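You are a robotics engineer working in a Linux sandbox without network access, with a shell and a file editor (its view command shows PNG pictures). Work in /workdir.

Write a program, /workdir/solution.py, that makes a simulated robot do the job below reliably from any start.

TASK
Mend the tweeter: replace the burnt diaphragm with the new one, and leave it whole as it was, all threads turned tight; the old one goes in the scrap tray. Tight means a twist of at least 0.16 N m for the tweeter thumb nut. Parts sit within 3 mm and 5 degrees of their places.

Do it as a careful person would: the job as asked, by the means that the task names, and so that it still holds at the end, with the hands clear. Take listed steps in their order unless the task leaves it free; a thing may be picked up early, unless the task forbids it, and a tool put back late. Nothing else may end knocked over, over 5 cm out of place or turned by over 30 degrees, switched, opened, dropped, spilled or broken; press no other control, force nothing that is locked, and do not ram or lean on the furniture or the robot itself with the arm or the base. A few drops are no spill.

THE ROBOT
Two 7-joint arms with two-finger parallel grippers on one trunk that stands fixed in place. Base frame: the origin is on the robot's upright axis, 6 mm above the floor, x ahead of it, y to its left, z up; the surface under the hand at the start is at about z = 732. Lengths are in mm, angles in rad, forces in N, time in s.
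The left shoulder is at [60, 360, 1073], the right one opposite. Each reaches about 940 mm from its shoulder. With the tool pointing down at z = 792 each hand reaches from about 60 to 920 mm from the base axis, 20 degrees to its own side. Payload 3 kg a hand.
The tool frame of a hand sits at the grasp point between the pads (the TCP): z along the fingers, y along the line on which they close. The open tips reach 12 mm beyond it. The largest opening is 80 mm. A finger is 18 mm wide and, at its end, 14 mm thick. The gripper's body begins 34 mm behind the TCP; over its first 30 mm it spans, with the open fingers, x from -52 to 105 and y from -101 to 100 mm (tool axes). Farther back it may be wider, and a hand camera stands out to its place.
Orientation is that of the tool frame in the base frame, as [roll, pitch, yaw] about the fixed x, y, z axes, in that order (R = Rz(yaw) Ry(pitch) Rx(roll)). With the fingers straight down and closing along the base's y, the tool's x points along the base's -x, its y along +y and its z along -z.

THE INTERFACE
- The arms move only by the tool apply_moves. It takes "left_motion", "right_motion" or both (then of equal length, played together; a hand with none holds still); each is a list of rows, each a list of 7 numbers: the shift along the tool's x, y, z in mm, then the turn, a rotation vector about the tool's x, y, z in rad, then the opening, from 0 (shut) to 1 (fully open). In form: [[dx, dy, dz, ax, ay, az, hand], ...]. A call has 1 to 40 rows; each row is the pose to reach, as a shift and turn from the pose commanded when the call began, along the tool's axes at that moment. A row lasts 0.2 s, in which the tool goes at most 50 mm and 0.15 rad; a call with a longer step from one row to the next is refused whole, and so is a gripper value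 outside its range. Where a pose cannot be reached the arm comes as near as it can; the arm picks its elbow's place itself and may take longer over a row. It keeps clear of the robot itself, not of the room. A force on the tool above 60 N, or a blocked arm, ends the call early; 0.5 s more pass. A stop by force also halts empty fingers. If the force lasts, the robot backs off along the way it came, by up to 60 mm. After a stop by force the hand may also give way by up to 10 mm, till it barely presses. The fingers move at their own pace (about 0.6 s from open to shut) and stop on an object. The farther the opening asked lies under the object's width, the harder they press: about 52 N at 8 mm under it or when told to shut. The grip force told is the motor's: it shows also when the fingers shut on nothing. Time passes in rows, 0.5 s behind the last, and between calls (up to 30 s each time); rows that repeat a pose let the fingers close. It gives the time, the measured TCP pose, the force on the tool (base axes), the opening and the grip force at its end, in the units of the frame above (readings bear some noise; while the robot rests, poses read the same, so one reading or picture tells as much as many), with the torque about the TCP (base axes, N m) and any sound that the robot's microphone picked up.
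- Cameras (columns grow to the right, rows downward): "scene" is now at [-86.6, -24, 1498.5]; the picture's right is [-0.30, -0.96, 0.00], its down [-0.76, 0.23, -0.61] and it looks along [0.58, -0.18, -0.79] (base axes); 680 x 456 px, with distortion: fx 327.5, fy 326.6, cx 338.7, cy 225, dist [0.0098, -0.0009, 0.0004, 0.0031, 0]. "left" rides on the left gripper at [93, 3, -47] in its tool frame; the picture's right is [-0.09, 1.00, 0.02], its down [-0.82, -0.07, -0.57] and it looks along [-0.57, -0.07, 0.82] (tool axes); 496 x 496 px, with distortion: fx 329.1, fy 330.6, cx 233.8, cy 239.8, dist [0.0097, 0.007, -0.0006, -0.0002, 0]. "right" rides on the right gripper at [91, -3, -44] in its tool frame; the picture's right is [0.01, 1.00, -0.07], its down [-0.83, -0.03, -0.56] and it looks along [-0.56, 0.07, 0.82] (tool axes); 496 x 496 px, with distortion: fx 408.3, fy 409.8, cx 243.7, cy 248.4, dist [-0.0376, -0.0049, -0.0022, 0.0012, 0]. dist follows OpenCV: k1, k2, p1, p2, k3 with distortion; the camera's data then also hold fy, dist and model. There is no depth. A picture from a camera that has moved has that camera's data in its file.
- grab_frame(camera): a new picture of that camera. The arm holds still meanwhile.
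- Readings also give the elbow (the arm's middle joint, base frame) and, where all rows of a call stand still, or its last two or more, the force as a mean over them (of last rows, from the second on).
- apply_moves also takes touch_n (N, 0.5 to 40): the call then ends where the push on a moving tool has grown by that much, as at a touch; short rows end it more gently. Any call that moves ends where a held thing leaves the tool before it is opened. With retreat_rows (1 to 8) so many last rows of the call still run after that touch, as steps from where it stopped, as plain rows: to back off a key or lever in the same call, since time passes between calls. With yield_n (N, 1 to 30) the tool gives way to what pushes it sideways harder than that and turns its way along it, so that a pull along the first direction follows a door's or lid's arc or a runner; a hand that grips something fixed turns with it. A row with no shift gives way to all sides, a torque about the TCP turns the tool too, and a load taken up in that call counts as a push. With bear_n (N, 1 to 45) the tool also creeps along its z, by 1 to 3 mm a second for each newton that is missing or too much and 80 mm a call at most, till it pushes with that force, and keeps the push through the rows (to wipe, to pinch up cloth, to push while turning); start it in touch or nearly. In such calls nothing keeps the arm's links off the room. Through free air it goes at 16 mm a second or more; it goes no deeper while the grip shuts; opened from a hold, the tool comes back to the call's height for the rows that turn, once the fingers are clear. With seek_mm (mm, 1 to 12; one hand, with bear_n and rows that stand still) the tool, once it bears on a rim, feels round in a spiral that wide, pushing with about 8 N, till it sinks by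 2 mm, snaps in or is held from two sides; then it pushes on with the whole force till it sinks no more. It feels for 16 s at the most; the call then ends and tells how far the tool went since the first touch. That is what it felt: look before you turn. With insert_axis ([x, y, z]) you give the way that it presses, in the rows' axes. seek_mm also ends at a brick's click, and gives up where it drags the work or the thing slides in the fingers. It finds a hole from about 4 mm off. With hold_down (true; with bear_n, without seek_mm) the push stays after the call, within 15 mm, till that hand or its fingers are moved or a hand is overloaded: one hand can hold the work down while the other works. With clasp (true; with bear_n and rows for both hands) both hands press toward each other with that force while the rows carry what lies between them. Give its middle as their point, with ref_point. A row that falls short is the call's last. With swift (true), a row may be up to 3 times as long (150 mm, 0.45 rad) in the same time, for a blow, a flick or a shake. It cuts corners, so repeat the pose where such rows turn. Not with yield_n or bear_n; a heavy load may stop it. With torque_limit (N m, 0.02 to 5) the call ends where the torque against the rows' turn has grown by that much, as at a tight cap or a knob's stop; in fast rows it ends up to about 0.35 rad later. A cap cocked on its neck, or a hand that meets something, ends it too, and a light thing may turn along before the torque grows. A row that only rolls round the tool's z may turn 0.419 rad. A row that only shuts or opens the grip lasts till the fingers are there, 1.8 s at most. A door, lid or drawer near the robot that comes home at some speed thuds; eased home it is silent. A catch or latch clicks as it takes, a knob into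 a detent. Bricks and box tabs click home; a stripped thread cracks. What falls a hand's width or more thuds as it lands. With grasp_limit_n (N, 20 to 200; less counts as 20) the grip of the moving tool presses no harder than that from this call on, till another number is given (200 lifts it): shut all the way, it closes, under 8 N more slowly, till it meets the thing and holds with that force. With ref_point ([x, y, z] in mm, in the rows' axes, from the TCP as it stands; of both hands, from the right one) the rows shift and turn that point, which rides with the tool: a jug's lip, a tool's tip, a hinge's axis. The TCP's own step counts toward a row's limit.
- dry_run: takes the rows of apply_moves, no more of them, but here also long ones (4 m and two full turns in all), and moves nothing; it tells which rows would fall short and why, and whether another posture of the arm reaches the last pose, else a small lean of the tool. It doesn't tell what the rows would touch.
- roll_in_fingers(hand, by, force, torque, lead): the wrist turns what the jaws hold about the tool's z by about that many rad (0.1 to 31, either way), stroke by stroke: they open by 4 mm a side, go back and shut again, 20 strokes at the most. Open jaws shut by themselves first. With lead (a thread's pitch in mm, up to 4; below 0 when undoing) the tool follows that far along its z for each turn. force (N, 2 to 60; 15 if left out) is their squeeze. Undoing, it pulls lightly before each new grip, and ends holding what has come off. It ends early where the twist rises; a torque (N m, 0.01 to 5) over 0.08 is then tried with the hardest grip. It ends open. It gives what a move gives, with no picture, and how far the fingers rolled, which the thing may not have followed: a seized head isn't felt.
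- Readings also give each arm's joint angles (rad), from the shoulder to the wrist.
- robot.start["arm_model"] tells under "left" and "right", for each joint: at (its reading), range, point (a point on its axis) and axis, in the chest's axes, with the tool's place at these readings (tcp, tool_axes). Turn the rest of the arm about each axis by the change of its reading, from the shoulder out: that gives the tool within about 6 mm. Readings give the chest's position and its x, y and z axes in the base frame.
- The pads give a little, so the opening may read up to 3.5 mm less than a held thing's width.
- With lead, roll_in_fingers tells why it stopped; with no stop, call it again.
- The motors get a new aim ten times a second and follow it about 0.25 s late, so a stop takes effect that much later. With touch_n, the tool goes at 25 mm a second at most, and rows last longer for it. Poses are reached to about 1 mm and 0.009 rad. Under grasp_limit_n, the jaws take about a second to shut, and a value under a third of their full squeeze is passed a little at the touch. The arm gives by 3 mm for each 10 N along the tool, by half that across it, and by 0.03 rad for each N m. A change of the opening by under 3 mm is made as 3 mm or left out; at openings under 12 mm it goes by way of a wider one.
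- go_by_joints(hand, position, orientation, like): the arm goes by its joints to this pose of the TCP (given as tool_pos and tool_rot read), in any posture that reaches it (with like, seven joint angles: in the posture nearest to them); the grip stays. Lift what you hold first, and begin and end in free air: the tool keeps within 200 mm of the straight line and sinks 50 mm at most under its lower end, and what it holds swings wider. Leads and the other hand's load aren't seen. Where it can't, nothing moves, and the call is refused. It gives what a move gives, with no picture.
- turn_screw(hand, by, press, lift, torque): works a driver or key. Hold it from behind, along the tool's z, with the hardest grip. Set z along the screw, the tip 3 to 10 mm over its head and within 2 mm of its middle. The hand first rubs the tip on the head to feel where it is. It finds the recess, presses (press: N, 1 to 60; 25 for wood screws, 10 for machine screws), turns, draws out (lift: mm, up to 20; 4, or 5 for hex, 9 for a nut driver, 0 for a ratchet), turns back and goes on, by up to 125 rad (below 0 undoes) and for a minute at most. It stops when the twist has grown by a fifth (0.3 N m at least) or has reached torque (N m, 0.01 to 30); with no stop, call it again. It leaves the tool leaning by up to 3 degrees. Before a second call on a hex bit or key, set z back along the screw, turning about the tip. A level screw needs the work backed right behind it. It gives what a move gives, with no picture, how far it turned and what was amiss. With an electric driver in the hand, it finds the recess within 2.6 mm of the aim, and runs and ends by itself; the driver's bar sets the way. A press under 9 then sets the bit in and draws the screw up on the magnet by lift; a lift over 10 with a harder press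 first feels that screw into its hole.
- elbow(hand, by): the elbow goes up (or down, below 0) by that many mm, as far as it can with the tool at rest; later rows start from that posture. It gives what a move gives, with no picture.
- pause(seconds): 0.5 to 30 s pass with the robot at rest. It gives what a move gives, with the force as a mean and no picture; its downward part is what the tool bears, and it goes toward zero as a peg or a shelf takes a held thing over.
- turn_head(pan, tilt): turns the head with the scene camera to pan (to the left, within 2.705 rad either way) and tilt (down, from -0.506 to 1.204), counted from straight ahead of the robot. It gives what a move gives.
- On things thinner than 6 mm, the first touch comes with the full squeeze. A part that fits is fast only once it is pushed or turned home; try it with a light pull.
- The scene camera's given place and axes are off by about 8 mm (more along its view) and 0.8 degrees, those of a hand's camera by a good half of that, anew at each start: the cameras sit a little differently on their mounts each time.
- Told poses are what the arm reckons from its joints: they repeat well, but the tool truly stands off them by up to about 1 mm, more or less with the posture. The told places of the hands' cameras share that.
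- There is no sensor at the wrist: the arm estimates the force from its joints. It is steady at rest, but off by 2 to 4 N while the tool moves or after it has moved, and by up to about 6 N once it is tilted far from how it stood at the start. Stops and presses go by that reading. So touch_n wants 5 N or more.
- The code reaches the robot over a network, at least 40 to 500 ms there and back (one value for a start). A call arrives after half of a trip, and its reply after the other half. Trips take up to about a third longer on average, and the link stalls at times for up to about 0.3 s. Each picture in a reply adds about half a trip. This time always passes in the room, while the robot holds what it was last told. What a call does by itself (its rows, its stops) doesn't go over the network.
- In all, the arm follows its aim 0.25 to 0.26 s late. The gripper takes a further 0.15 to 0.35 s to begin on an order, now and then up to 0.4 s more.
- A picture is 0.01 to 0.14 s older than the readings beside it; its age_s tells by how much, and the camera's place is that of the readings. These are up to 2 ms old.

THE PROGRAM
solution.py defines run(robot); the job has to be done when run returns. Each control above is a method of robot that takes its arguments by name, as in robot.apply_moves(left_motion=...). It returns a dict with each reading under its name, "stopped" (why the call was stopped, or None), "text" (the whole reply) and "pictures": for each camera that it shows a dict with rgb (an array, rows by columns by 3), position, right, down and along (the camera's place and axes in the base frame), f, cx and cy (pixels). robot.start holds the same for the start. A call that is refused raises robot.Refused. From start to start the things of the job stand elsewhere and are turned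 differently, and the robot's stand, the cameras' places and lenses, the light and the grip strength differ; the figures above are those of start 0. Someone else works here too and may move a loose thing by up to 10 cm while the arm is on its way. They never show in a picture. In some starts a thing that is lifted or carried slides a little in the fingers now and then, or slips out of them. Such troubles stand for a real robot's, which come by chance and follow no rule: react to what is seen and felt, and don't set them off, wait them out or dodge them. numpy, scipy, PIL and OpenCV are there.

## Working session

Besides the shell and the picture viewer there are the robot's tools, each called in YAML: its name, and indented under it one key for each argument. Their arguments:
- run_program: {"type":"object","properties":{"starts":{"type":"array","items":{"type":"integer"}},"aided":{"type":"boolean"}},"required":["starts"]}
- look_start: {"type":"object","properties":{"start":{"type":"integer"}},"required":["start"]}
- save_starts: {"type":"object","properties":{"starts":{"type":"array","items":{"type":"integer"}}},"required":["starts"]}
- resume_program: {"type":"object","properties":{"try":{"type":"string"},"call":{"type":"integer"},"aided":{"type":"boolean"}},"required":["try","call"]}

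Start 0 reads:
time_s: 0.0
left_tool_pos: [512.2, 141.9, 1078.1]
left_tool_rot: [-3.14, 0.002, 3.14]
left_contact_force: [0.4, -0.3, 0.0]
left_moment: [0.03, 0.06, 0.0]
left_finger_gap: 80.0
left_gripper_force: 0.1
left_joint angles: [0.353, -0.141, 0.094, 2.213, 0.016, 1.066, 0.436]
left_elbow: [92.1, 340.0, 1397.1]
right_tool_pos: [475.8, -309.0, 1071.8]
right_tool_rot: [3.141, 0.002, -3.14]
right_contact_force: [0.0, 0.0, 0.1]
right_moment: [0.0, 0.0, 0.0]
right_finger_gap: 80.0
right_gripper_force: 0.0
right_joint angles: [0.031, -0.393, 0.084, 2.478, 0.037, 1.054, 0.091]
right_elbow: [15.0, -354.9, 1396.1]
chest position: [0.1, 0.0, 1073.0]
chest axes: [[1.0, 0.0004, 0.0], [-0.0004, 1.0, 0.0], [0.0, 0.0, 1.0]]
head pan, tilt: [-0.3, 0.916]
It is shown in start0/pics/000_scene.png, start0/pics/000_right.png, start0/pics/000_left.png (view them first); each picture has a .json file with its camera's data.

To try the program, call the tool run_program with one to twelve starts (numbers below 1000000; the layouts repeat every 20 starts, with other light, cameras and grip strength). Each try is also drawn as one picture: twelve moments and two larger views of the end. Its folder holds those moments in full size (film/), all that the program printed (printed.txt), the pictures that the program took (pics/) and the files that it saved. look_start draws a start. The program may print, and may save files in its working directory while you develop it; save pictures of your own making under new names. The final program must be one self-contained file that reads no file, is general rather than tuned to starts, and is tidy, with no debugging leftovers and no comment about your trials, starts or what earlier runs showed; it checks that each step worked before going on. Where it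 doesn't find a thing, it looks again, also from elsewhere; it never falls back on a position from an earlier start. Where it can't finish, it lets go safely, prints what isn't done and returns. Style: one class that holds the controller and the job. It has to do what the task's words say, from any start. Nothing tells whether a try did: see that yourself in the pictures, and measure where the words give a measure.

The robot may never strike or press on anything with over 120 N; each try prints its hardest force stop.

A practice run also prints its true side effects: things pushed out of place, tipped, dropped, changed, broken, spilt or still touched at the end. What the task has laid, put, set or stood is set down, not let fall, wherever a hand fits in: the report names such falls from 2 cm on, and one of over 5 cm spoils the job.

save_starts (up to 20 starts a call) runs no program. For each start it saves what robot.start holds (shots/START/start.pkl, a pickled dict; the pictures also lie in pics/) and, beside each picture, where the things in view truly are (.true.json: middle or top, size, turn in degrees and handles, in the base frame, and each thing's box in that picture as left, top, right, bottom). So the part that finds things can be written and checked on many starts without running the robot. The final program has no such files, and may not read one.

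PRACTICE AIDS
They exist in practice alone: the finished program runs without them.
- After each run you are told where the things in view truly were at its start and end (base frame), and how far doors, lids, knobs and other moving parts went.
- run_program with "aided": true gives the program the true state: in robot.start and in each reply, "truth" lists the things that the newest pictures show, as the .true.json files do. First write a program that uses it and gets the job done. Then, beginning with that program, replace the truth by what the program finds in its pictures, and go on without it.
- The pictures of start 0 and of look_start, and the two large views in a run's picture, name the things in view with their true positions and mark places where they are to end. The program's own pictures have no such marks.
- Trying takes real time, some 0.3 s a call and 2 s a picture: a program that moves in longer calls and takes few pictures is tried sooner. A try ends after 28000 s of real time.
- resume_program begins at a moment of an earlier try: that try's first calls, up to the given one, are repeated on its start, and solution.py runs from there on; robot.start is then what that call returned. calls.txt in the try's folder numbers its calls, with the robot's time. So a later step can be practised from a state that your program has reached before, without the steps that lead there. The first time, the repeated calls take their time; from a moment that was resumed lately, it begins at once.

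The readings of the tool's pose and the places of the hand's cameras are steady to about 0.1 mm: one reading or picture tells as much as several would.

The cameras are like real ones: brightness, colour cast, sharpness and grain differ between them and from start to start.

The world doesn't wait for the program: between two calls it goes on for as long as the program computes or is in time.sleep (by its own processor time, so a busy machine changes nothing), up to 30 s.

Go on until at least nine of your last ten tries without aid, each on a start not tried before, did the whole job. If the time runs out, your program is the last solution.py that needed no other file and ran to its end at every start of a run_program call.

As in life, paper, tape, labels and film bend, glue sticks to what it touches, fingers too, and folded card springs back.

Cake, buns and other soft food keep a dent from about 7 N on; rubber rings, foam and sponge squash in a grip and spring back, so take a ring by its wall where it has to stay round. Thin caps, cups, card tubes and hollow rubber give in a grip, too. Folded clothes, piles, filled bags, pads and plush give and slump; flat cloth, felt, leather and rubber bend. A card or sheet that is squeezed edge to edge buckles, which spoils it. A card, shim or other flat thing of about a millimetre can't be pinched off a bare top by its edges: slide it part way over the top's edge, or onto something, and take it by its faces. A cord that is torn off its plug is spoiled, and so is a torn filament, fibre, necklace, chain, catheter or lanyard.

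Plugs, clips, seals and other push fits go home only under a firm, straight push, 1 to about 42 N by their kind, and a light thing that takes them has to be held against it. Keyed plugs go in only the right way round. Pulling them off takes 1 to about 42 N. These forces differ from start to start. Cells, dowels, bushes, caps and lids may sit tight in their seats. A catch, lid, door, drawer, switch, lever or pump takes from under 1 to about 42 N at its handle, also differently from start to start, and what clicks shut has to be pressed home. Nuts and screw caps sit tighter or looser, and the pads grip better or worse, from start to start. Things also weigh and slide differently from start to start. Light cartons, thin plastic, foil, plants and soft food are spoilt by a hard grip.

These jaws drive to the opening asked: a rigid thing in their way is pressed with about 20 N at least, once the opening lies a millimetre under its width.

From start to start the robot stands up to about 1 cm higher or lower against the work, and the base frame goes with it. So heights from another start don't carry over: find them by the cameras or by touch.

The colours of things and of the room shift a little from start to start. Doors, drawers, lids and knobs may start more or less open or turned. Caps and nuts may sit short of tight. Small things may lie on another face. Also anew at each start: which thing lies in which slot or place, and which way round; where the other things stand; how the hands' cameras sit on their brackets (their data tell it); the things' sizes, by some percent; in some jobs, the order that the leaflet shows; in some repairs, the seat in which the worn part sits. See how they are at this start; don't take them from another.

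```bash
cd /workdir; ls -laR . | head -50; cat start0/pics/*.json; nproc; free -g; python3 -c "import cv2, numpy, scipy; print(cv2.__version__, numpy.__version__, scipy.__version__)"
```

```text
.:
total 16
drwxr-xr-x  4 agent agent 4096 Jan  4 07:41 .
drwxr-xr-x 22 root  root  4096 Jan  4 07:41 ..
drwxr-xr-x  2 agent agent 4096 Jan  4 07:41 pics
drwxr-xr-x  3 agent agent 4096 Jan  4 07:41 start0

./pics:
total 8
drwxr-xr-x 2 agent agent 4096 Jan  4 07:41 .
drwxr-xr-x 4 agent agent 4096 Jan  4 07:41 ..

./start0:
total 12
drwxr-xr-x 3 agent agent 4096 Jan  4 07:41 .
drwxr-xr-x 4 agent agent 4096 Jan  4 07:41 ..
drwxr-xr-x 2 agent agent 4096 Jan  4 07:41 pics

./start0/pics:
total 1120
drwxr-xr-x 2 agent agent   4096 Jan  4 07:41 .
drwxr-xr-x 3 agent agent   4096 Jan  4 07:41 ..
-rw-r--r-- 1 agent agent    274 Jan  1  1970 000_left.json
-rw-r--r-- 1 agent agent 332288 Jan  1  1970 000_left.png
-rw-r--r-- 1 agent agent    277 Jan  1  1970 000_right.json
-rw-r--r-- 1 agent agent 305965 Jan  1  1970 000_right.png
-rw-r--r-- 1 agent agent    273 Jan  1  1970 000_scene.json
-rw-r--r-- 1 agent agent 481987 Jan  1  1970 000_scene.png
{"position": [419.0, 144.1, 1123.7], "right": [0.0952, 0.9953, -0.0177], "down": [0.8179, -0.0681, 0.5714], "along": [0.5675, -0.069, -0.8205], "f": 329.1, "cx": 233.8, "cy": 239.8, "fy": 330.6, "dist": [0.0097, 0.007, -0.0006, -0.0002, 0], "model": "radial", "age_s": 0.12}{"position": [384.2, -312.8, 1116.6], "right": [-0.0141, 0.9972, 0.0741], "down": [0.8263, -0.0301, 0.5624], "along": [0.563, 0.0691, -0.8236], "f": 408.3, "cx": 243.7, "cy": 248.4, "fy": 409.8, "dist": [-0.0376, -0.0049, -0.0022, 0.0012, 0], "model": "radial", "age_s": 0.119}{"position": [-86.6, -24.0, 1498.5], "right": [-0.296, -0.9552, 0.0], "down": [-0.7574, 0.2347, -0.6093],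 "along": [0.582, -0.1803, -0.7929], "f": 327.5, "cx": 338.7, "cy": 225.0, "fy": 326.6, "dist": [0.0098, -0.0009, 0.0004, 0.0031, 0], "model": "radial", "age_s": 0.116}2
               total        used        free      shared  buff/cache   available
Mem:               3           0           3           0           0           3
Swap:              0           0           0
4.12.0 2.3.5 1.16.1
```

View /workdir/start0/pics/000_scene.png

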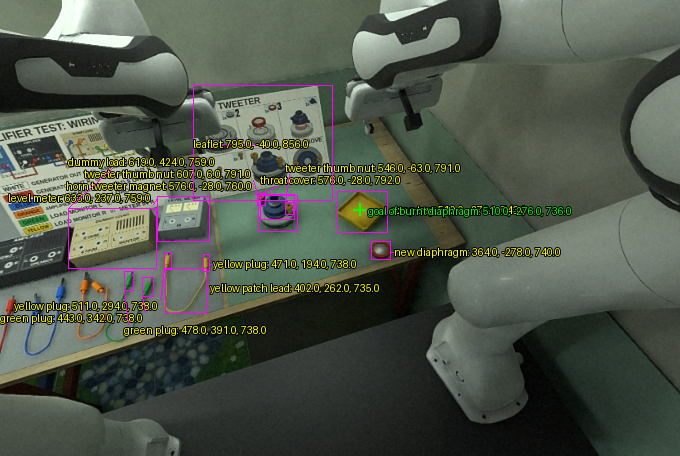

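View /workdir/start0/pics/000_right.png

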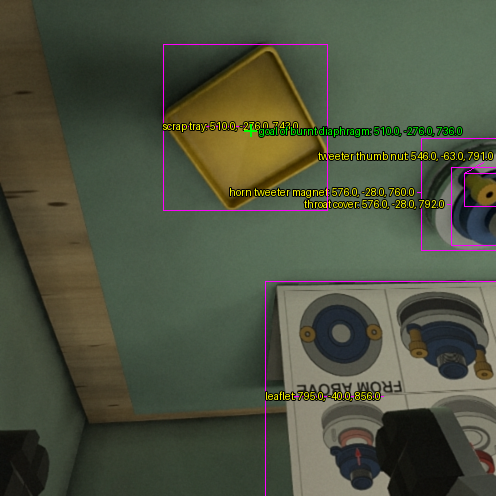

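View /workdir/start0/pics/000_left.png

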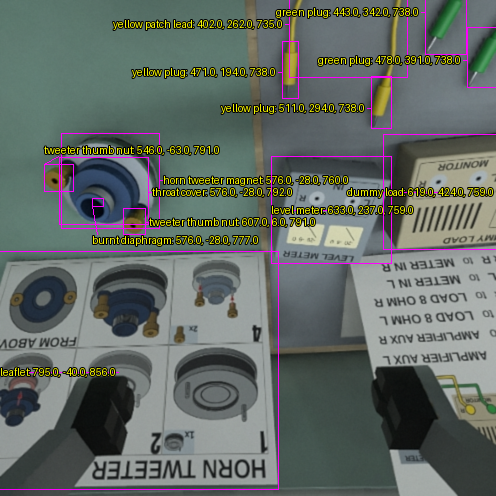

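save_starts:
  starts: [0,1,2,3,4,5,6,7,8,9,10,11,12,13,14,15,16,17,18,19]

```text
shots/0: start.pkl, pics/000_scene.true.json, pics/000_right.true.json, pics/000_left.true.json
shots/1: start.pkl, pics/000_scene.true.json, pics/000_right.true.json, pics/000_left.true.json
shots/2: start.pkl, pics/000_scene.true.json, pics/000_right.true.json, pics/000_left.true.json
shots/3: start.pkl, pics/000_scene.true.json, pics/000_right.true.json, pics/000_left.true.json
shots/4: start.pkl, pics/000_scene.true.json, pics/000_right.true.json, pics/000_left.true.json
shots/5: start.pkl, pics/000_scene.true.json, pics/000_right.true.json, pics/000_left.true.json
shots/6: start.pkl, pics/000_scene.true.json, pics/000_right.true.json, pics/000_left.true.json
shots/7: start.pkl, pics/000_scene.true.json, pics/000_right.true.json, pics/000_left.true.json
shots/8: start.pkl, pics/000_scene.true.json, pics/000_right.true.json, pics/000_left.true.json
shots/9: start.pkl, pics/000_scene.true.json, pics/000_right.true.json, pics/000_left.true.json
shots/10: start.pkl, pics/000_scene.true.json, pics/000_right.true.json, pics/000_left.true.json
shots/11: start.pkl, pics/000_scene.true.json, pics/000_right.true.json, pics/000_left.true.json
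shots/12: start.pkl, pics/000_scene.true.json, pics/000_right.true.json, pics/000_left.true.json
shots/13: start.pkl, pics/000_scene.true.json, pics/000_right.true.json, pics/000_left.true.json
shots/14: start.pkl, pics/000_scene.true.json, pics/000_right.true.json, pics/000_left.true.json
shots/15: start.pkl, pics/000_scene.true.json, pics/000_right.true.json, pics/000_left.true.json
shots/16: start.pkl, pics/000_scene.true.json, pics/000_right.true.json, pics/000_left.true.json
shots/17: start.pkl, pics/000_scene.true.json, pics/000_right.true.json, pics/000_left.true.json
shots/18: start.pkl, pics/000_scene.true.json, pics/000_right.true.json, pics/000_left.true.json
shots/19: start.pkl, pics/000_scene.true.json, pics/000_right.true.json, pics/000_left.true.json
```

```bash
cd /workdir; ls shots/0 shots/0/pics; cat shots/0/pics/000_scene.true.json; echo; cat shots/0/pics/000_left.true.json; python3 -c "
import pickle
d=pickle.load(open('shots/0/start.pkl','rb'))
for k,v in d.items():
    if k=='pictures':
        for c,p in v.items(): print(c,{a:(b if a!='rgb' else b.shape) for a,b in p.items()})
    else: print(k,repr(v))
"
```

```text
shots/0:
pics
start.pkl

shots/0/pics:
000_left.json
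000_left.png
000_left.true.json
000_right.json
000_right.png
000_right.true.json
000_scene.json
000_scene.png
000_scene.true.json
{"time_s": 0.0, "things": [{"name": "horn tweeter magnet", "centre": [576.0, -28.0, 760.0], "size": [113.0, 113.0, 57.0], "yaw": -132.0, "tilt": 0, "foot_top_z": [732.0, 789.0], "box": [258, 195, 297, 231]}, {"name": "throat cover", "centre": [576.0, -28.0, 792.0], "size": [112.0, 80.0, 47.0], "yaw": -132.0, "tilt": 0, "foot_top_z": [768.0, 816.0], "box": [260, 194, 294, 219]}, {"name": "new diaphragm", "centre": [364.0, -278.0, 740.0], "size": [55.0, 55.0, 16.0], "yaw": 142.0, "tilt": 0, "foot_top_z": [731.0, 748.0], "box": [371, 241, 390, 259]}, {"name": "tweeter thumb nut", "centre": [607.0, 6.0, 791.0], "size": [23.0, 23.0, 31.0], "yaw": -151.0, "tilt": 0, "foot_top_z": [776.0, 806.0], "box": [257, 193, 265, 205]}, {"name": "tweeter thumb nut", "centre": [546.0, -63.0, 791.0], "size": [23.0, 23.0, 31.0], "yaw": -149.0, "tilt": 0, "foot_top_z": [776.0, 806.0], "box": [285, 202, 293, 214]}, {"name": "burnt diaphragm", "centre": [576.0, -28.0, 777.0], "size": [55.0, 55.0, 16.0], "yaw": -132.0, "tilt": 0, "foot_top_z": [768.0, 785.0]}, {"name": "scrap", "top": [510.0, -276.0, 736.0], "size": [107.0, 107.0], "yaw": 33.0}, {"name": "scrap tray", "centre": [510.0, -276.0, 743.0], "size": [113.0, 113.0, 23.0], "yaw": 33.0, "tilt": 0, "foot_top_z": [731.0, 755.0], "box": [337, 191, 387, 232]}, {"name": "yellow plug", "centre": [471.0, 194.0, 738.0], "size": [14.0, 14.0, 53.0], "yaw": -94.0, "tilt": 90, "foot_top_z": [731.0, 745.0], "box": [203, 254, 209, 271]}, {"name": "level meter", "centre": [633.0, 237.0, 759.0], "size": [115.0, 121.0, 54.0], "yaw": -100.0, "tilt": 0, "foot_top_z": [731.0, 786.0], "box": [157, 196, 209, 241]}, {"name": "yellow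 plug", "centre": [511.0, 294.0, 738.0], "size": [14.0, 14.0, 53.0], "yaw": -98.0, "tilt": 90, "foot_top_z": [731.0, 745.0], "box": [164, 252, 171, 269]}, {"name": "yellow patch lead", "centre": [402.0, 262.0, 735.0], "corners": [[487.0, 298.0, 738.0], [367.0, 298.0, 734.0], [351.0, 252.0, 734.0], [446.0, 196.0, 738.0]], "top_z": 738.0, "box": [165, 268, 206, 313]}, {"name": "green plug", "centre": [443.0, 342.0, 738.0], "size": [14.0, 14.0, 53.0], "yaw": -112.0, "tilt": 90, "foot_top_z": [731.0, 745.0], "box": [142, 277, 153, 296]}, {"name": "green plug", "centre": [478.0, 391.0, 738.0], "size": [14.0, 14.0, 53.0], "yaw": -105.0, "tilt": 90, "foot_top_z": [731.0, 745.0], "box": [124, 271, 133, 290]}, {"name": "leaflet", "centre": [795.0, -40.0, 856.0], "size": [394.0, 181.0, 249.0], "yaw": -91.0, "tilt": 0, "foot_top_z": [731.0, 980.0], "box": [193, 85, 332, 200]}, {"name": "dummy load", "centre": [619.0, 424.0, 759.0], "size": [199.0, 121.0, 54.0], "yaw": -89.0, "tilt": 0, "foot_top_z": [731.0, 786.0], "box": [68, 208, 156, 268]}]}
{"time_s": 0.0, "things": [{"name": "horn tweeter magnet", "centre": [576.0, -28.0, 760.0], "size": [113.0, 113.0, 57.0], "yaw": -132.0, "tilt": 0, "foot_top_z": [732.0, 789.0], "box": [61, 133, 159, 228]}, {"name": "throat cover", "centre": [576.0, -28.0, 792.0], "size": [112.0, 80.0, 47.0], "yaw": -132.0, "tilt": 0, "foot_top_z": [768.0, 816.0], "box": [59, 157, 148, 224]}, {"name": "new diaphragm", "centre": [364.0, -278.0, 740.0], "size": [55.0, 55.0, 16.0], "yaw": 142.0, "tilt": 0, "foot_top_z": [731.0, 748.0]}, {"name": "tweeter thumb nut", "centre": [607.0, 6.0, 791.0], "size": [23.0, 23.0, 31.0], "yaw": -151.0, "tilt": 0, "foot_top_z": [776.0, 806.0], "box": [123, 208, 145, 234]}, {"name": "tweeter thumb nut", "centre": [546.0, -63.0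, 791.0], "size": [23.0, 23.0, 31.0], "yaw": -149.0, "tilt": 0, "foot_top_z": [776.0, 806.0], "box": [44, 164, 73, 191]}, {"name": "burnt diaphragm", "centre": [576.0, -28.0, 777.0], "size": [55.0, 55.0, 16.0], "yaw": -132.0, "tilt": 0, "foot_top_z": [768.0, 785.0], "box": [92, 198, 103, 206]}, {"name": "scrap", "top": [510.0, -276.0, 736.0], "size": [107.0, 107.0], "yaw": 33.0}, {"name": "scrap tray", "centre": [510.0, -276.0, 743.0], "size": [113.0, 113.0, 23.0], "yaw": 33.0, "tilt": 0, "foot_top_z": [731.0, 755.0]}, {"name": "yellow plug", "centre": [471.0, 194.0, 738.0], "size": [14.0, 14.0, 53.0], "yaw": -94.0, "tilt": 90, "foot_top_z": [731.0, 745.0], "box": [282, 41, 298, 98]}, {"name": "level meter", "centre": [633.0, 237.0, 759.0], "size": [115.0, 121.0, 54.0], "yaw": -100.0, "tilt": 0, "foot_top_z": [731.0, 786.0], "box": [271, 156, 391, 263]}, {"name": "yellow plug", "centre": [511.0, 294.0, 738.0], "size": [14.0, 14.0, 53.0], "yaw": -98.0, "tilt": 90, "foot_top_z": [731.0, 745.0], "box": [371, 76, 391, 128]}, {"name": "yellow patch lead", "centre": [402.0, 262.0, 735.0], "corners": [[487.0, 298.0, 738.0], [367.0, 298.0, 734.0], [351.0, 252.0, 734.0], [446.0, 196.0, 738.0]], "top_z": 738.0, "box": [289, -27, 407, 77]}, {"name": "green plug", "centre": [443.0, 342.0, 738.0], "size": [14.0, 14.0, 53.0], "yaw": -112.0, "tilt": 90, "foot_top_z": [731.0, 745.0], "box": [425, -12, 466, 54]}, {"name": "green plug", "centre": [478.0, 391.0, 738.0], "size": [14.0, 14.0, 53.0], "yaw": -105.0, "tilt": 90, "foot_top_z": [731.0, 745.0], "box": [467, 27, 499, 87]}, {"name": "leaflet", "centre": [795.0, -40.0, 856.0], "size": [394.0, 181.0, 249.0], "yaw": -91.0, "tilt": 0, "foot_top_z": [731.0, 980.0], "box": [-33, 251, 278, 489]}, {"name": "dummy load", "centre": [619.0, 424.0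, 759.0], "size": [199.0, 121.0, 54.0], "yaw": -89.0, "tilt": 0, "foot_top_z": [731.0, 786.0], "box": [383, 134, 498, 249]}]}stopped None
text 'time_s: 0.0\nleft_tool_pos: [512.2, 141.9, 1078.1]\nleft_tool_rot: [-3.14, 0.002, 3.14]\nleft_contact_force: [0.4, -0.3, 0.0]\nleft_moment: [0.03, 0.06, 0.0]\nleft_finger_gap: 80.0\nleft_gripper_force: 0.1\nleft_joint angles: [0.353, -0.141, 0.094, 2.213, 0.016, 1.066, 0.436]\nleft_elbow: [92.1, 340.0, 1397.1]\nright_tool_pos: [475.8, -309.0, 1071.8]\nright_tool_rot: [3.141, 0.002, -3.14]\nright_contact_force: [0.0, 0.0, 0.1]\nright_moment: [0.0, 0.0, 0.0]\nright_finger_gap: 80.0\nright_gripper_force: 0.0\nright_joint angles: [0.031, -0.393, 0.084, 2.478, 0.037, 1.054, 0.091]\nright_elbow: [15.0, -354.9, 1396.1]\nchest position: [0.1, 0.0, 1073.0]\nchest axes: [[1.0, 0.0004, 0.0], [-0.0004, 1.0, 0.0], [0.0, 0.0, 1.0]]\nhead pan, tilt: [-0.3, 0.916]'
time_s 0.0
left_tool_pos [512.2, 141.9, 1078.1]
left_tool_rot [-3.14, 0.002, 3.14]
left_contact_force [0.4, -0.3, 0.0]
left_moment [0.03, 0.06, 0.0]
left_finger_gap 80.0
left_gripper_force 0.1
left_joint angles [0.353, -0.141, 0.094, 2.213, 0.016, 1.066, 0.436]
left_elbow [92.1, 340.0, 1397.1]
right_tool_pos [475.8, -309.0, 1071.8]
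right_tool_rot [3.141, 0.002, -3.14]
right_contact_force [0.0, 0.0, 0.1]
right_moment [0.0, 0.0, 0.0]
right_finger_gap 80.0
right_gripper_force 0.0
right_joint angles [0.031, -0.393, 0.084, 2.478, 0.037, 1.054, 0.091]
right_elbow [15.0, -354.9, 1396.1]
chest position [0.1, 0.0, 1073.0]
chest axes [[1.0, 0.0004, 0.0], [-0.0004, 1.0, 0.0], [0.0, 0.0, 1.0]]
head pan, tilt [-0.3, 0.916]
scene {'position': array([ -86.6,  -24. , 1498.5]), 'right': array([-0.296 , -0.9552,  0.    ]), 'down': array([-0.7574,  0.2347, -0.6093]), 'along': array([ 0.582 , -0.1803, -0.7929]), 'f': 327.5, 'cx': 338.7, 'cy': 225.0, 'fy': 326.6, 'dist': array([ 0.0098, -0.0009,  0.0004,  0.0031,  0.    ]), 'model': 'radial', 'age_s': 0.116, 'rgb': (456, 680, 3)}
right {'position': array([ 384.2, -312.8, 1116.6]), 'right': array([-0.0141,  0.9972,  0.0741]), 'down': array([ 0.8263, -0.0301,  0.5624]), 'along': array([ 0.563 ,  0.0691, -0.8236]), 'f': 408.3, 'cx': 243.7, 'cy': 248.4, 'fy': 409.8, 'dist': array([-0.0376, -0.0049, -0.0022,  0.0012,  0.    ]), 'model': 'radial', 'age_s': 0.119, 'rgb': (496, 496, 3)}
left {'position': array([ 419. ,  144.1, 1123.7]), 'right': array([ 0.0952,  0.9953, -0.0177]), 'down': array([ 0.8179, -0.0681,  0.5714]), 'along': array([ 0.5675, -0.069 , -0.8205]), 'f': 329.1, 'cx': 233.8, 'cy': 239.8, 'fy': 330.6, 'dist': array([ 0.0097,  0.007 , -0.0006, -0.0002,  0.    ]), 'model': 'radial', 'age_s': 0.12, 'rgb': (496, 496, 3)}
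arm_model {'left': {'at': [0.35221, -0.14102, 0.09442, 2.21325, 0.01553, 1.06709, 0.43598], 'range': [[-2.86234, 2.86234], [-1.72788, 1.72788], [-2.86234, 2.86234], [0.10472, 3.03687], [-2.86234, 2.86234], [-0.57596, 3.12414], [-3.64774, 2.07694]], 'point': [[60.0, 360.0, 0.0], [60.0, 360.0, 0.0], [18.3, 375.3, 312.9], [92.0, 340.0, 324.4], [432.2, 179.1, 212.0], [432.2, 179.1, 212.0], [512.0, 141.7, 105.1]], 'axis': [[0.0, 0.0, -1.0], [0.3449, 0.9386, 0.0], [0.1319, -0.0485, -0.9901], [0.431, 0.9023, 0.0133], [-0.7937, 0.3721, 0.4812], [0.4243, 0.9055, -0.0004], [-0.0013, 0.001, 1.0]], 'slides': [False, False, False, False, False, False, False], 'tcp': [512.1, 141.6, 5.1], 'tool_axes': [[-1.0, 0.0022, -0.0013], [0.0022, 1.0, -0.001], [0.0013, -0.001, -1.0]]}, 'right': {'at': [0.03229, -0.3927, 0.08395, 2.47837, 0.03648, 1.05366, 0.09128], 'range': [[-2.86234, 2.86234], [-1.72788, 1.72788], [-2.86234, 2.86234], [0.10472, 3.03687], [-2.86234, 2.86234], [-0.57596, 3.12414], [-3.64774, 2.07694]], 'point': [[60.0, -360.0, 0.0], [60.0, -360.0, 0.0], [-60.9, -363.9, 292.0], [14.8, -354.5, 323.4], [387.7, -317.2, 205.7], [387.7, -317.2, 205.7], [475.4, -309.2, 98.8]], 'axis': [[0.0, 0.0, 1.0], [-0.0322, 0.9995, 0.0], [-0.3824, -0.0123, 0.9239], [-0.1096, 0.9935, -0.0321], [0.8662, 0.0796, -0.4933], [-0.0918, 0.9958, -0.0004], [0.0013, -0.0003, -1.0]], 'slides': [False, False, False, False, False, False, False], 'tcp': [475.6, -309.2, -1.2], 'tool_axes': [[-1.0, -0.0006, -0.0013], [-0.0006, 1.0, -0.0003], [0.0013, -0.0003, -1.0]]}}
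```

```bash
cd /workdir; python3 -c "
import json,pickle,numpy as np
from PIL import Image
for s in range(20):
    T={}
    d=pickle.load(open(f'shots/{s}/start.pkl','rb'))
    print('==',s,d['left_tool_pos'],d['right_tool_pos'],d['head pan, tilt'],[(round(p['f']),p['rgb'].shape[:2]) for p in d['pictures'].values()])
    seen=set();oth=[]
    for c in ['scene','left','right']:
        for t in json.load(open(f'shots/{s}/pics/000_{c}.true.json'))['things']:
            k=(t['name'],tuple(t.get('centre',t.get('top'))))
            if k in seen: continue
            seen.add(k)
            if any(w in t['name'] for w in ['tweeter','throat','diaph','scrap tray','leaflet']): print('  ',t['name'],t['centre'],t['size'],t['yaw'],t['tilt'],t['foot_top_z'])
            else: oth.append(t['name'])
    print('   ',oth)
for k in range(2):
  for h in range(2):
    ims=[pickle.load(open(f'shots/{s}/start.pkl','rb'))['pictures']['scene']['rgb'] for s in range(k*10+h*5,k*10+h*5+5)]
    ims.append(ims[0]*0)
    Image.fromarray(np.vstack([np.hstack(ims[i:i+2]) for i in range(0,6,2)])).save(f'pics/m{k*2+h}.png')
"
```

```text
== 0 [512.2, 141.9, 1078.1] [475.8, -309.0, 1071.8] [-0.3, 0.916] [(328, (456, 680)), (408, (496, 496)), (329, (496, 496))]
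   horn tweeter magnet [576.0, -28.0, 760.0] [113.0, 113.0, 57.0] -132.0 0 [732.0, 789.0]
   throat cover [576.0, -28.0, 792.0] [112.0, 80.0, 47.0] -132.0 0 [768.0, 816.0]
   new diaphragm [364.0, -278.0, 740.0] [55.0, 55.0, 16.0] 142.0 0 [731.0, 748.0]
   tweeter thumb nut [607.0, 6.0, 791.0] [23.0, 23.0, 31.0] -151.0 0 [776.0, 806.0]
   tweeter thumb nut [546.0, -63.0, 791.0] [23.0, 23.0, 31.0] -149.0 0 [776.0, 806.0]
   burnt diaphragm [576.0, -28.0, 777.0] [55.0, 55.0, 16.0] -132.0 0 [768.0, 785.0]
   scrap tray [510.0, -276.0, 743.0] [113.0, 113.0, 23.0] 33.0 0 [731.0, 755.0]
   leaflet [795.0, -40.0, 856.0] [394.0, 181.0, 249.0] -91.0 0 [731.0, 980.0]
    ['scrap', 'yellow plug', 'level meter', 'yellow plug', 'yellow patch lead', 'green plug', 'green plug', 'dummy load']
== 1 [638.5, 177.3, 1068.6] [499.8, -336.3, 1066.8] [-0.058, 0.909] [(346, (456, 680)), (340, (496, 496)), (362, (496, 496))]
   horn tweeter magnet [575.0, 2.0, 765.0] [103.0, 103.0, 53.0] -21.0 0 [738.0, 791.0]
   throat cover [575.0, 2.0, 794.0] [102.0, 73.0, 43.0] -21.0 0 [772.0, 815.0]
   new diaphragm [434.0, -252.0, 746.0] [51.0, 51.0, 15.0] -179.0 0 [738.0, 753.0]
   tweeter thumb nut [536.0, 18.0, 792.0] [21.0, 21.0, 28.0] -21.0 0 [778.0, 806.0]
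   tweeter thumb nut [615.0, -13.0, 792.0] [21.0, 21.0, 28.0] -21.0 0 [778.0, 806.0]
   burnt diaphragm [575.0, 2.0, 780.0] [51.0, 51.0, 15.0] -21.0 0 [772.0, 787.0]
   scrap tray [639.0, -273.0, 750.0] [102.0, 102.0, 23.0] 68.0 0 [738.0, 761.0]
    ['scrap', 'level meter', 'yellow plug', 'yellow plug', 'green plug', 'yellow patch lead', 'dummy load', 'green plug', 'orange plug']
== 2 [555.5, 93.1, 996.5] [344.4, -341.7, 1090.3] [-0.173, 0.946] [(297, (456, 680)), (382, (496, 496)), (370, (496, 496))]
   horn tweeter magnet [421.0, -80.0, 770.0] [118.0, 118.0, 60.0] -41.0 0 [740.0, 800.0]
   throat cover [421.0, -80.0, 803.0] [117.0, 83.0, 49.0] -41.0 0 [778.0, 827.0]
   new diaphragm [420.0, -264.0, 748.0] [58.0, 58.0, 17.0] 72.0 0 [740.0, 757.0]
   tweeter thumb nut [384.0, -49.0, 801.0] [24.0, 24.0, 32.0] -41.0 0 [785.0, 817.0]
   tweeter thumb nut [457.0, -112.0, 801.0] [24.0, 24.0, 32.0] -41.0 0 [785.0, 817.0]
   leaflet [774.0, -47.0, 867.0] [402.0, 184.0, 254.0] -79.0 0 [740.0, 994.0]
   scrap tray [557.0, -255.0, 750.0] [103.0, 103.0, 21.0] -130.0 0 [740.0, 761.0]
    ['scrap', 'level meter', 'yellow plug', 'yellow plug', 'green patch lead', 'yellow patch lead', 'green plug', 'green plug', 'dummy load']
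== 3 [562.8, 34.0, 1022.2] [397.3, -394.4, 997.4] [-0.517, 0.937] [(323, (456, 680)), (385, (496, 496)), (312, (496, 496))]
   horn tweeter magnet [384.0, -124.0, 767.0] [102.0, 102.0, 52.0] -106.0 0 [741.0, 793.0]
   throat cover [384.0, -124.0, 796.0] [102.0, 73.0, 43.0] -106.0 0 [775.0, 817.0]
   new diaphragm [541.0, -208.0, 749.0] [50.0, 50.0, 15.0] 13.0 0 [741.0, 756.0]
   tweeter thumb nut [396.0, -84.0, 795.0] [20.0, 20.0, 28.0] -163.0 0 [781.0, 809.0]
   tweeter thumb nut [373.0, -164.0, 795.0] [20.0, 20.0, 28.0] 51.0 0 [781.0, 809.0]
   scrap tray [519.0, -399.0, 752.0] [108.0, 108.0, 23.0] 137.0 0 [741.0, 764.0]
    ['scrap', 'level meter', 'yellow plug', 'yellow patch lead', 'yellow plug', 'green plug', 'green patch lead', 'dummy load', 'green plug', 'orange plug']
== 4 [647.1, 155.4, 1107.9] [465.1, -299.4, 999.8] [-0.325, 0.84] [(300, (456, 680)), (324, (496, 496)), (341, (496, 496))]
   horn tweeter magnet [595.0, -81.0, 777.0] [119.0, 119.0, 60.0] -163.0 0 [747.0, 807.0]
   throat cover [595.0, -81.0, 811.0] [118.0, 84.0, 50.0] -163.0 0 [786.0, 835.0]
   new diaphragm [468.0, -440.0, 756.0] [58.0, 58.0, 17.0] 157.0 0 [747.0, 764.0]
   tweeter thumb nut [642.0, -67.0, 810.0] [24.0, 24.0, 32.0] -129.0 0 [793.0, 826.0]
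   tweeter thumb nut [549.0, -95.0, 809.0] [24.0, 24.0, 32.0] 116.0 0 [793.0, 826.0]
   burnt diaphragm [595.0, -81.0, 794.0] [58.0, 58.0, 17.0] -163.0 0 [786.0, 803.0]
   scrap tray [628.0, -261.0, 758.0] [104.0, 104.0, 21.0] 138.0 0 [747.0, 768.0]
    ['scrap', 'level meter', 'yellow plug', 'dummy load', 'yellow plug', 'green plug', 'green plug', 'yellow patch lead', 'orange plug']
== 5 [548.2, 3.3, 1086.4] [518.0, -400.6, 1042.0] [-0.333, 0.86] [(320, (456, 680)), (358, (496, 496)), (413, (496, 496))]
   horn tweeter magnet [566.0, -134.0, 771.0] [104.0, 104.0, 53.0] -122.0 0 [744.0, 797.0]
   throat cover [566.0, -134.0, 800.0] [103.0, 74.0, 43.0] -122.0 0 [778.0, 822.0]
   new diaphragm [405.0, -353.0, 752.0] [51.0, 51.0, 15.0] 105.0 0 [744.0, 759.0]
   tweeter thumb nut [589.0, -97.0, 798.0] [21.0, 21.0, 28.0] -122.0 0 [784.0, 812.0]
   tweeter thumb nut [544.0, -170.0, 798.0] [21.0, 21.0, 28.0] -122.0 0 [784.0, 812.0]
   burnt diaphragm [566.0, -134.0, 786.0] [51.0, 51.0, 15.0] -122.0 0 [778.0, 793.0]
   scrap tray [581.0, -300.0, 756.0] [102.0, 102.0, 24.0] -82.0 0 [744.0, 768.0]
   leaflet [850.0, -90.0, 877.0] [421.0, 193.0, 266.0] -79.0 0 [744.0, 1010.0]
    ['scrap', 'yellow plug', 'level meter', 'yellow patch lead', 'yellow plug']
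== 6 [520.2, 202.7, 1074.1] [483.9, -298.5, 1062.5] [-0.141, 0.838] [(316, (456, 680)), (347, (496, 496)), (386, (496, 496))]
   horn tweeter magnet [600.0, 12.0, 771.0] [119.0, 119.0, 60.0] -26.0 0 [741.0, 801.0]
   throat cover [600.0, 12.0, 804.0] [117.0, 84.0, 50.0] -26.0 0 [780.0, 829.0]
   new diaphragm [518.0, -257.0, 749.0] [58.0, 58.0, 17.0] 51.0 0 [741.0, 758.0]
   tweeter thumb nut [556.0, 33.0, 803.0] [24.0, 24.0, 32.0] 169.0 0 [787.0, 819.0]
   tweeter thumb nut [644.0, -9.0, 803.0] [24.0, 24.0, 32.0] -100.0 0 [787.0, 819.0]
   scrap tray [638.0, -224.0, 752.0] [106.0, 106.0, 22.0] 121.0 0 [741.0, 762.0]
    ['scrap', 'yellow patch lead', 'yellow plug', 'yellow plug', 'green patch lead', 'green plug', 'level meter', 'green plug', 'orange plug', 'dummy load']
== 7 [674.2, 28.3, 1002.0] [388.2, -359.4, 1078.2] [-0.15, 0.852] [(335, (456, 680)), (302, (496, 496)), (318, (496, 496))]
   horn tweeter magnet [523.0, -145.0, 771.0] [103.0, 103.0, 52.0] -123.0 0 [744.0, 797.0]
   throat cover [523.0, -145.0, 800.0] [102.0, 73.0, 43.0] -123.0 0 [778.0, 821.0]
   new diaphragm [687.0, -74.0, 752.0] [51.0, 51.0, 15.0] 129.0 0 [744.0, 759.0]
   tweeter thumb nut [546.0, -109.0, 798.0] [21.0, 21.0, 28.0] -123.0 0 [784.0, 812.0]
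   tweeter thumb nut [500.0, -180.0, 798.0] [21.0, 21.0, 28.0] 51.0 0 [784.0, 812.0]
   leaflet [947.0, -197.0, 886.0] [447.0, 205.0, 282.0] -83.0 0 [744.0, 1027.0]
   scrap tray [708.0, -277.0, 755.0] [110.0, 110.0, 21.0] -145.0 0 [744.0, 766.0]
    ['scrap', 'level meter', 'yellow plug', 'yellow plug', 'yellow patch lead', 'green plug', 'green plug', 'green patch lead', 'dummy load']
== 8 [639.4, 174.1, 994.2] [616.7, -299.7, 1042.5] [0.017, 0.88] [(308, (456, 680)), (330, (496, 496)), (322, (496, 496))]
   horn tweeter magnet [654.0, 18.0, 771.0] [112.0, 112.0, 57.0] -72.0 0 [742.0, 799.0]
   throat cover [654.0, 18.0, 802.0] [111.0, 80.0, 47.0] -72.0 0 [779.0, 826.0]
   new diaphragm [455.0, -117.0, 750.0] [55.0, 55.0, 16.0] -149.0 0 [742.0, 758.0]
   tweeter thumb nut [640.0, 61.0, 801.0] [22.0, 22.0, 31.0] 71.0 0 [785.0, 816.0]
   tweeter thumb nut [668.0, -26.0, 800.0] [22.0, 22.0, 31.0] -72.0 0 [785.0, 816.0]
   scrap tray [638.0, -161.0, 753.0] [109.0, 109.0, 21.0] 175.0 0 [742.0, 763.0]
   leaflet [861.0, -152.0, 885.0] [453.0, 208.0, 286.0] -89.0 0 [742.0, 1028.0]
    ['scrap', 'level meter', 'yellow plug', 'yellow plug', 'green plug', 'yellow patch lead', 'green plug', 'dummy load', 'green patch lead']
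== 9 [480.5, 69.0, 1030.9] [422.1, -392.8, 1083.4] [-0.351, 0.932] [(279, (456, 680)), (388, (496, 496)), (382, (496, 496))]
   horn tweeter magnet [428.0, -190.0, 759.0] [111.0, 111.0, 57.0] -84.0 0 [730.0, 787.0]
   throat cover [428.0, -190.0, 790.0] [110.0, 79.0, 47.0] -84.0 0 [767.0, 813.0]
   new diaphragm [521.0, -19.0, 738.0] [55.0, 55.0, 16.0] -40.0 0 [730.0, 746.0]
   tweeter thumb nut [423.0, -145.0, 788.0] [22.0, 22.0, 30.0] -84.0 0 [773.0, 803.0]
   tweeter thumb nut [433.0, -235.0, 789.0] [22.0, 22.0, 30.0] -143.0 0 [774.0, 804.0]
   burnt diaphragm [428.0, -190.0, 775.0] [55.0, 55.0, 16.0] -84.0 0 [767.0, 783.0]
   scrap tray [579.0, -180.0, 742.0] [103.0, 103.0, 24.0] 110.0 0 [730.0, 754.0]
   leaflet [811.0, -132.0, 869.0] [438.0, 201.0, 277.0] -88.0 0 [730.0, 1007.0]
    ['scrap', 'yellow plug', 'yellow plug', 'level meter', 'green plug', 'yellow patch lead', 'green patch lead', 'green plug']
== 10 [406.0, 58.8, 1091.1] [601.7, -331.2, 1066.7] [-0.215, 0.801] [(274, (456, 680)), (373, (496, 496)), (375, (496, 496))]
   horn tweeter magnet [695.0, -65.0, 771.0] [115.0, 115.0, 59.0] -113.0 0 [742.0, 801.0]
   throat cover [695.0, -65.0, 804.0] [114.0, 82.0, 48.0] -113.0 0 [780.0, 828.0]
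   new diaphragm [568.0, -108.0, 750.0] [57.0, 57.0, 17.0] -10.0 0 [742.0, 759.0]
   tweeter thumb nut [714.0, -21.0, 802.0] [23.0, 23.0, 31.0] 113.0 0 [787.0, 818.0]
   tweeter thumb nut [676.0, -108.0, 802.0] [23.0, 23.0, 31.0] -113.0 0 [786.0, 818.0]
   scrap tray [548.0, -376.0, 753.0] [105.0, 105.0, 22.0] 116.0 0 [742.0, 764.0]
    ['scrap', 'yellow patch lead', 'yellow plug', 'yellow plug']
== 11 [641.6, 126.9, 1004.2] [451.9, -443.4, 1091.3] [-0.271, 0.848] [(340, (456, 680)), (348, (496, 496)), (326, (496, 496))]
   horn tweeter magnet [572.0, -91.0, 775.0] [112.0, 112.0, 57.0] -107.0 0 [747.0, 804.0]
   throat cover [572.0, -91.0, 807.0] [111.0, 79.0, 47.0] -107.0 0 [783.0, 830.0]
   new diaphragm [452.0, -388.0, 755.0] [55.0, 55.0, 16.0] -163.0 0 [747.0, 763.0]
   tweeter thumb nut [585.0, -47.0, 805.0] [22.0, 22.0, 30.0] -107.0 0 [789.0, 820.0]
   tweeter thumb nut [559.0, -135.0, 805.0] [22.0, 22.0, 30.0] -107.0 0 [789.0, 820.0]
   scrap tray [638.0, -284.0, 757.0] [111.0, 111.0, 21.0] -85.0 0 [747.0, 768.0]
    ['scrap', 'level meter', 'yellow plug', 'yellow plug', 'yellow patch lead', 'green plug', 'dummy load', 'green plug', 'green patch lead', 'orange plug']
== 12 [589.4, 146.1, 1045.5] [547.6, -384.8, 1029.9] [-0.122, 0.929] [(268, (456, 680)), (360, (496, 496)), (356, (496, 496))]
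   horn tweeter magnet [526.0, -47.0, 763.0] [108.0, 108.0, 55.0] -67.0 0 [735.0, 791.0]
   throat cover [526.0, -47.0, 794.0] [107.0, 77.0, 45.0] -67.0 0 [771.0, 816.0]
   new diaphragm [382.0, -96.0, 743.0] [53.0, 53.0, 16.0] 0.0 0 [735.0, 751.0]
   tweeter thumb nut [509.0, -6.0, 793.0] [22.0, 22.0, 30.0] 130.0 0 [778.0, 808.0]
   tweeter thumb nut [543.0, -88.0, 792.0] [22.0, 22.0, 30.0] 131.0 0 [777.0, 807.0]
   scrap tray [543.0, -210.0, 746.0] [118.0, 118.0, 20.0] -135.0 0 [735.0, 756.0]
   leaflet [857.0, -98.0, 878.0] [450.0, 206.0, 284.0] -84.0 0 [735.0, 1020.0]
    ['scrap', 'level meter', 'yellow plug', 'yellow plug', 'green plug', 'green plug', 'yellow patch lead', 'dummy load', 'green patch lead']
== 13 [479.3, 73.4, 1008.3] [471.3, -298.3, 1086.5] [-0.23, 0.84] [(275, (456, 680)), (380, (496, 496)), (327, (496, 496))]
   horn tweeter magnet [539.0, -63.0, 759.0] [104.0, 104.0, 53.0] -107.0 0 [732.0, 785.0]
   throat cover [539.0, -63.0, 788.0] [103.0, 74.0, 43.0] -107.0 0 [766.0, 810.0]
   new diaphragm [586.0, -425.0, 740.0] [51.0, 51.0, 15.0] 174.0 0 [732.0, 747.0]
   tweeter thumb nut [551.0, -22.0, 786.0] [21.0, 21.0, 28.0] -107.0 0 [772.0, 800.0]
   tweeter thumb nut [527.0, -104.0, 786.0] [21.0, 21.0, 28.0] -107.0 0 [772.0, 800.0]
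   burnt diaphragm [539.0, -63.0, 774.0] [51.0, 51.0, 15.0] -107.0 0 [766.0, 781.0]
   scrap tray [688.0, -193.0, 743.0] [107.0, 107.0, 21.0] -105.0 0 [732.0, 754.0]
    ['scrap', 'yellow patch lead', 'yellow plug', 'yellow plug', 'green plug', 'green patch lead', 'level meter', 'green plug', 'orange plug']
== 14 [483.7, -39.2, 1007.7] [480.9, -441.8, 982.7] [-0.717, 0.768] [(297, (456, 680)), (356, (496, 496)), (319, (496, 496))]
   horn tweeter magnet [632.0, -250.0, 762.0] [113.0, 113.0, 58.0] -116.0 0 [733.0, 791.0]
   throat cover [632.0, -250.0, 794.0] [112.0, 80.0, 47.0] -116.0 0 [770.0, 817.0]
   new diaphragm [539.0, -429.0, 741.0] [56.0, 56.0, 16.0] -132.0 0 [733.0, 749.0]
   tweeter thumb nut [653.0, -208.0, 794.0] [23.0, 23.0, 31.0] -17.0 0 [779.0, 809.0]
   tweeter thumb nut [612.0, -291.0, 793.0] [23.0, 23.0, 31.0] 153.0 0 [778.0, 809.0]
   scrap tray [697.0, -385.0, 744.0] [113.0, 113.0, 23.0] -82.0 0 [733.0, 756.0]
    ['scrap', 'yellow patch lead', 'yellow plug', 'yellow plug', 'green plug', 'green patch lead', 'level meter']
== 15 [690.3, 106.7, 1084.1] [510.1, -385.1, 988.9] [-0.218, 0.792] [(314, (456, 680)), (385, (496, 496)), (354, (496, 496))]
   horn tweeter magnet [652.0, -3.0, 760.0] [116.0, 116.0, 59.0] -138.0 0 [731.0, 790.0]
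   throat cover [652.0, -3.0, 793.0] [115.0, 82.0, 48.0] -138.0 0 [769.0, 817.0]
   new diaphragm [630.0, -410.0, 739.0] [57.0, 57.0, 17.0] -156.0 0 [731.0, 748.0]
   tweeter thumb nut [687.0, 28.0, 791.0] [23.0, 23.0, 32.0] -138.0 0 [775.0, 807.0]
   tweeter thumb nut [617.0, -35.0, 792.0] [23.0, 23.0, 32.0] -9.0 0 [776.0, 808.0]
   burnt diaphragm [652.0, -3.0, 777.0] [57.0, 57.0, 17.0] -138.0 0 [769.0, 786.0]
   scrap tray [730.0, -258.0, 742.0] [116.0, 116.0, 22.0] -130.0 0 [731.0, 753.0]
   leaflet [978.0, -55.0, 855.0] [392.0, 180.0, 248.0] -89.0 0 [731.0, 978.0]
    ['scrap', 'level meter', 'yellow plug', 'green plug', 'yellow plug', 'yellow patch lead', 'green patch lead', 'green plug']
== 16 [564.2, 136.0, 987.5] [565.1, -397.1, 1006.1] [-0.255, 0.798] [(331, (456, 680)), (356, (496, 496)), (333, (496, 496))]
   horn tweeter magnet [685.0, -35.0, 766.0] [114.0, 114.0, 58.0] -130.0 0 [737.0, 795.0]
   throat cover [685.0, -35.0, 798.0] [113.0, 81.0, 48.0] -130.0 0 [774.0, 822.0]
   new diaphragm [555.0, -246.0, 745.0] [56.0, 56.0, 17.0] 14.0 0 [737.0, 754.0]
   tweeter thumb nut [715.0, 1.0, 797.0] [23.0, 23.0, 31.0] -39.0 0 [782.0, 813.0]
   tweeter thumb nut [655.0, -70.0, 796.0] [23.0, 23.0, 31.0] -130.0 0 [781.0, 812.0]
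   scrap tray [676.0, -356.0, 748.0] [109.0, 109.0, 23.0] -143.0 0 [737.0, 760.0]
    ['scrap', 'yellow patch lead', 'yellow plug', 'yellow plug', 'green patch lead', 'green plug', 'level meter', 'green plug', 'dummy load', 'orange plug']
== 17 [684.9, 125.0, 1066.6] [432.7, -366.4, 992.0] [-0.349, 0.66] [(360, (456, 680)), (321, (496, 496)), (340, (496, 496))]
   horn tweeter magnet [731.0, -113.0, 761.0] [102.0, 102.0, 52.0] -74.0 0 [735.0, 787.0]
   throat cover [731.0, -113.0, 790.0] [101.0, 72.0, 43.0] -74.0 0 [768.0, 811.0]
   new diaphragm [541.0, -164.0, 742.0] [50.0, 50.0, 15.0] 70.0 0 [735.0, 750.0]
   tweeter thumb nut [719.0, -73.0, 788.0] [20.0, 20.0, 28.0] -74.0 0 [774.0, 802.0]
   tweeter thumb nut [742.0, -153.0, 790.0] [20.0, 20.0, 28.0] -107.0 0 [776.0, 804.0]
   scrap tray [553.0, -311.0, 745.0] [102.0, 102.0, 20.0] 97.0 0 [735.0, 755.0]
   leaflet [933.0, -133.0, 860.0] [395.0, 181.0, 249.0] -86.0 0 [735.0, 984.0]
    ['scrap', 'level meter', 'yellow plug', 'yellow plug', 'yellow patch lead', 'green plug', 'dummy load', 'green patch lead', 'green plug']
== 18 [541.6, 184.1, 1011.2] [458.5, -249.3, 1007.4] [-0.162, 0.846] [(328, (456, 680)), (342, (496, 496)), (358, (496, 496))]
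   horn tweeter magnet [629.0, -18.0, 772.0] [106.0, 106.0, 54.0] -81.0 0 [745.0, 799.0]
   throat cover [629.0, -18.0, 802.0] [105.0, 75.0, 44.0] -81.0 0 [780.0, 824.0]
   new diaphragm [460.0, -364.0, 753.0] [52.0, 52.0, 15.0] 105.0 0 [745.0, 761.0]
   tweeter thumb nut [622.0, 25.0, 800.0] [21.0, 21.0, 29.0] -81.0 0 [786.0, 815.0]
   tweeter thumb nut [635.0, -61.0, 801.0] [21.0, 21.0, 29.0] 66.0 0 [786.0, 815.0]
   scrap tray [679.0, -264.0, 756.0] [111.0, 111.0, 21.0] -85.0 0 [745.0, 766.0]
    ['scrap', 'yellow patch lead', 'yellow plug', 'yellow plug', 'green patch lead', 'green plug', 'green plug', 'level meter', 'orange plug', 'dummy load']
== 19 [538.1, 268.2, 1080.9] [524.2, -252.3, 1033.4] [-0.075, 0.855] [(308, (456, 680)), (337, (496, 496)), (324, (496, 496))]
   horn tweeter magnet [662.0, 71.0, 768.0] [109.0, 109.0, 55.0] -122.0 0 [740.0, 796.0]
   throat cover [662.0, 71.0, 799.0] [108.0, 77.0, 46.0] -122.0 0 [776.0, 822.0]
   new diaphragm [674.0, -85.0, 748.0] [53.0, 53.0, 16.0] -134.0 0 [740.0, 756.0]
   tweeter thumb nut [686.0, 109.0, 798.0] [22.0, 22.0, 30.0] -75.0 0 [783.0, 813.0]
   tweeter thumb nut [639.0, 33.0, 797.0] [22.0, 22.0, 30.0] -122.0 0 [782.0, 812.0]
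   scrap tray [511.0, -49.0, 752.0] [118.0, 118.0, 23.0] 18.0 0 [740.0, 764.0]
    ['scrap', 'yellow plug', 'yellow plug', 'yellow patch lead', 'green patch lead', 'green plug', 'level meter', 'green plug', 'dummy load', 'orange plug']
```

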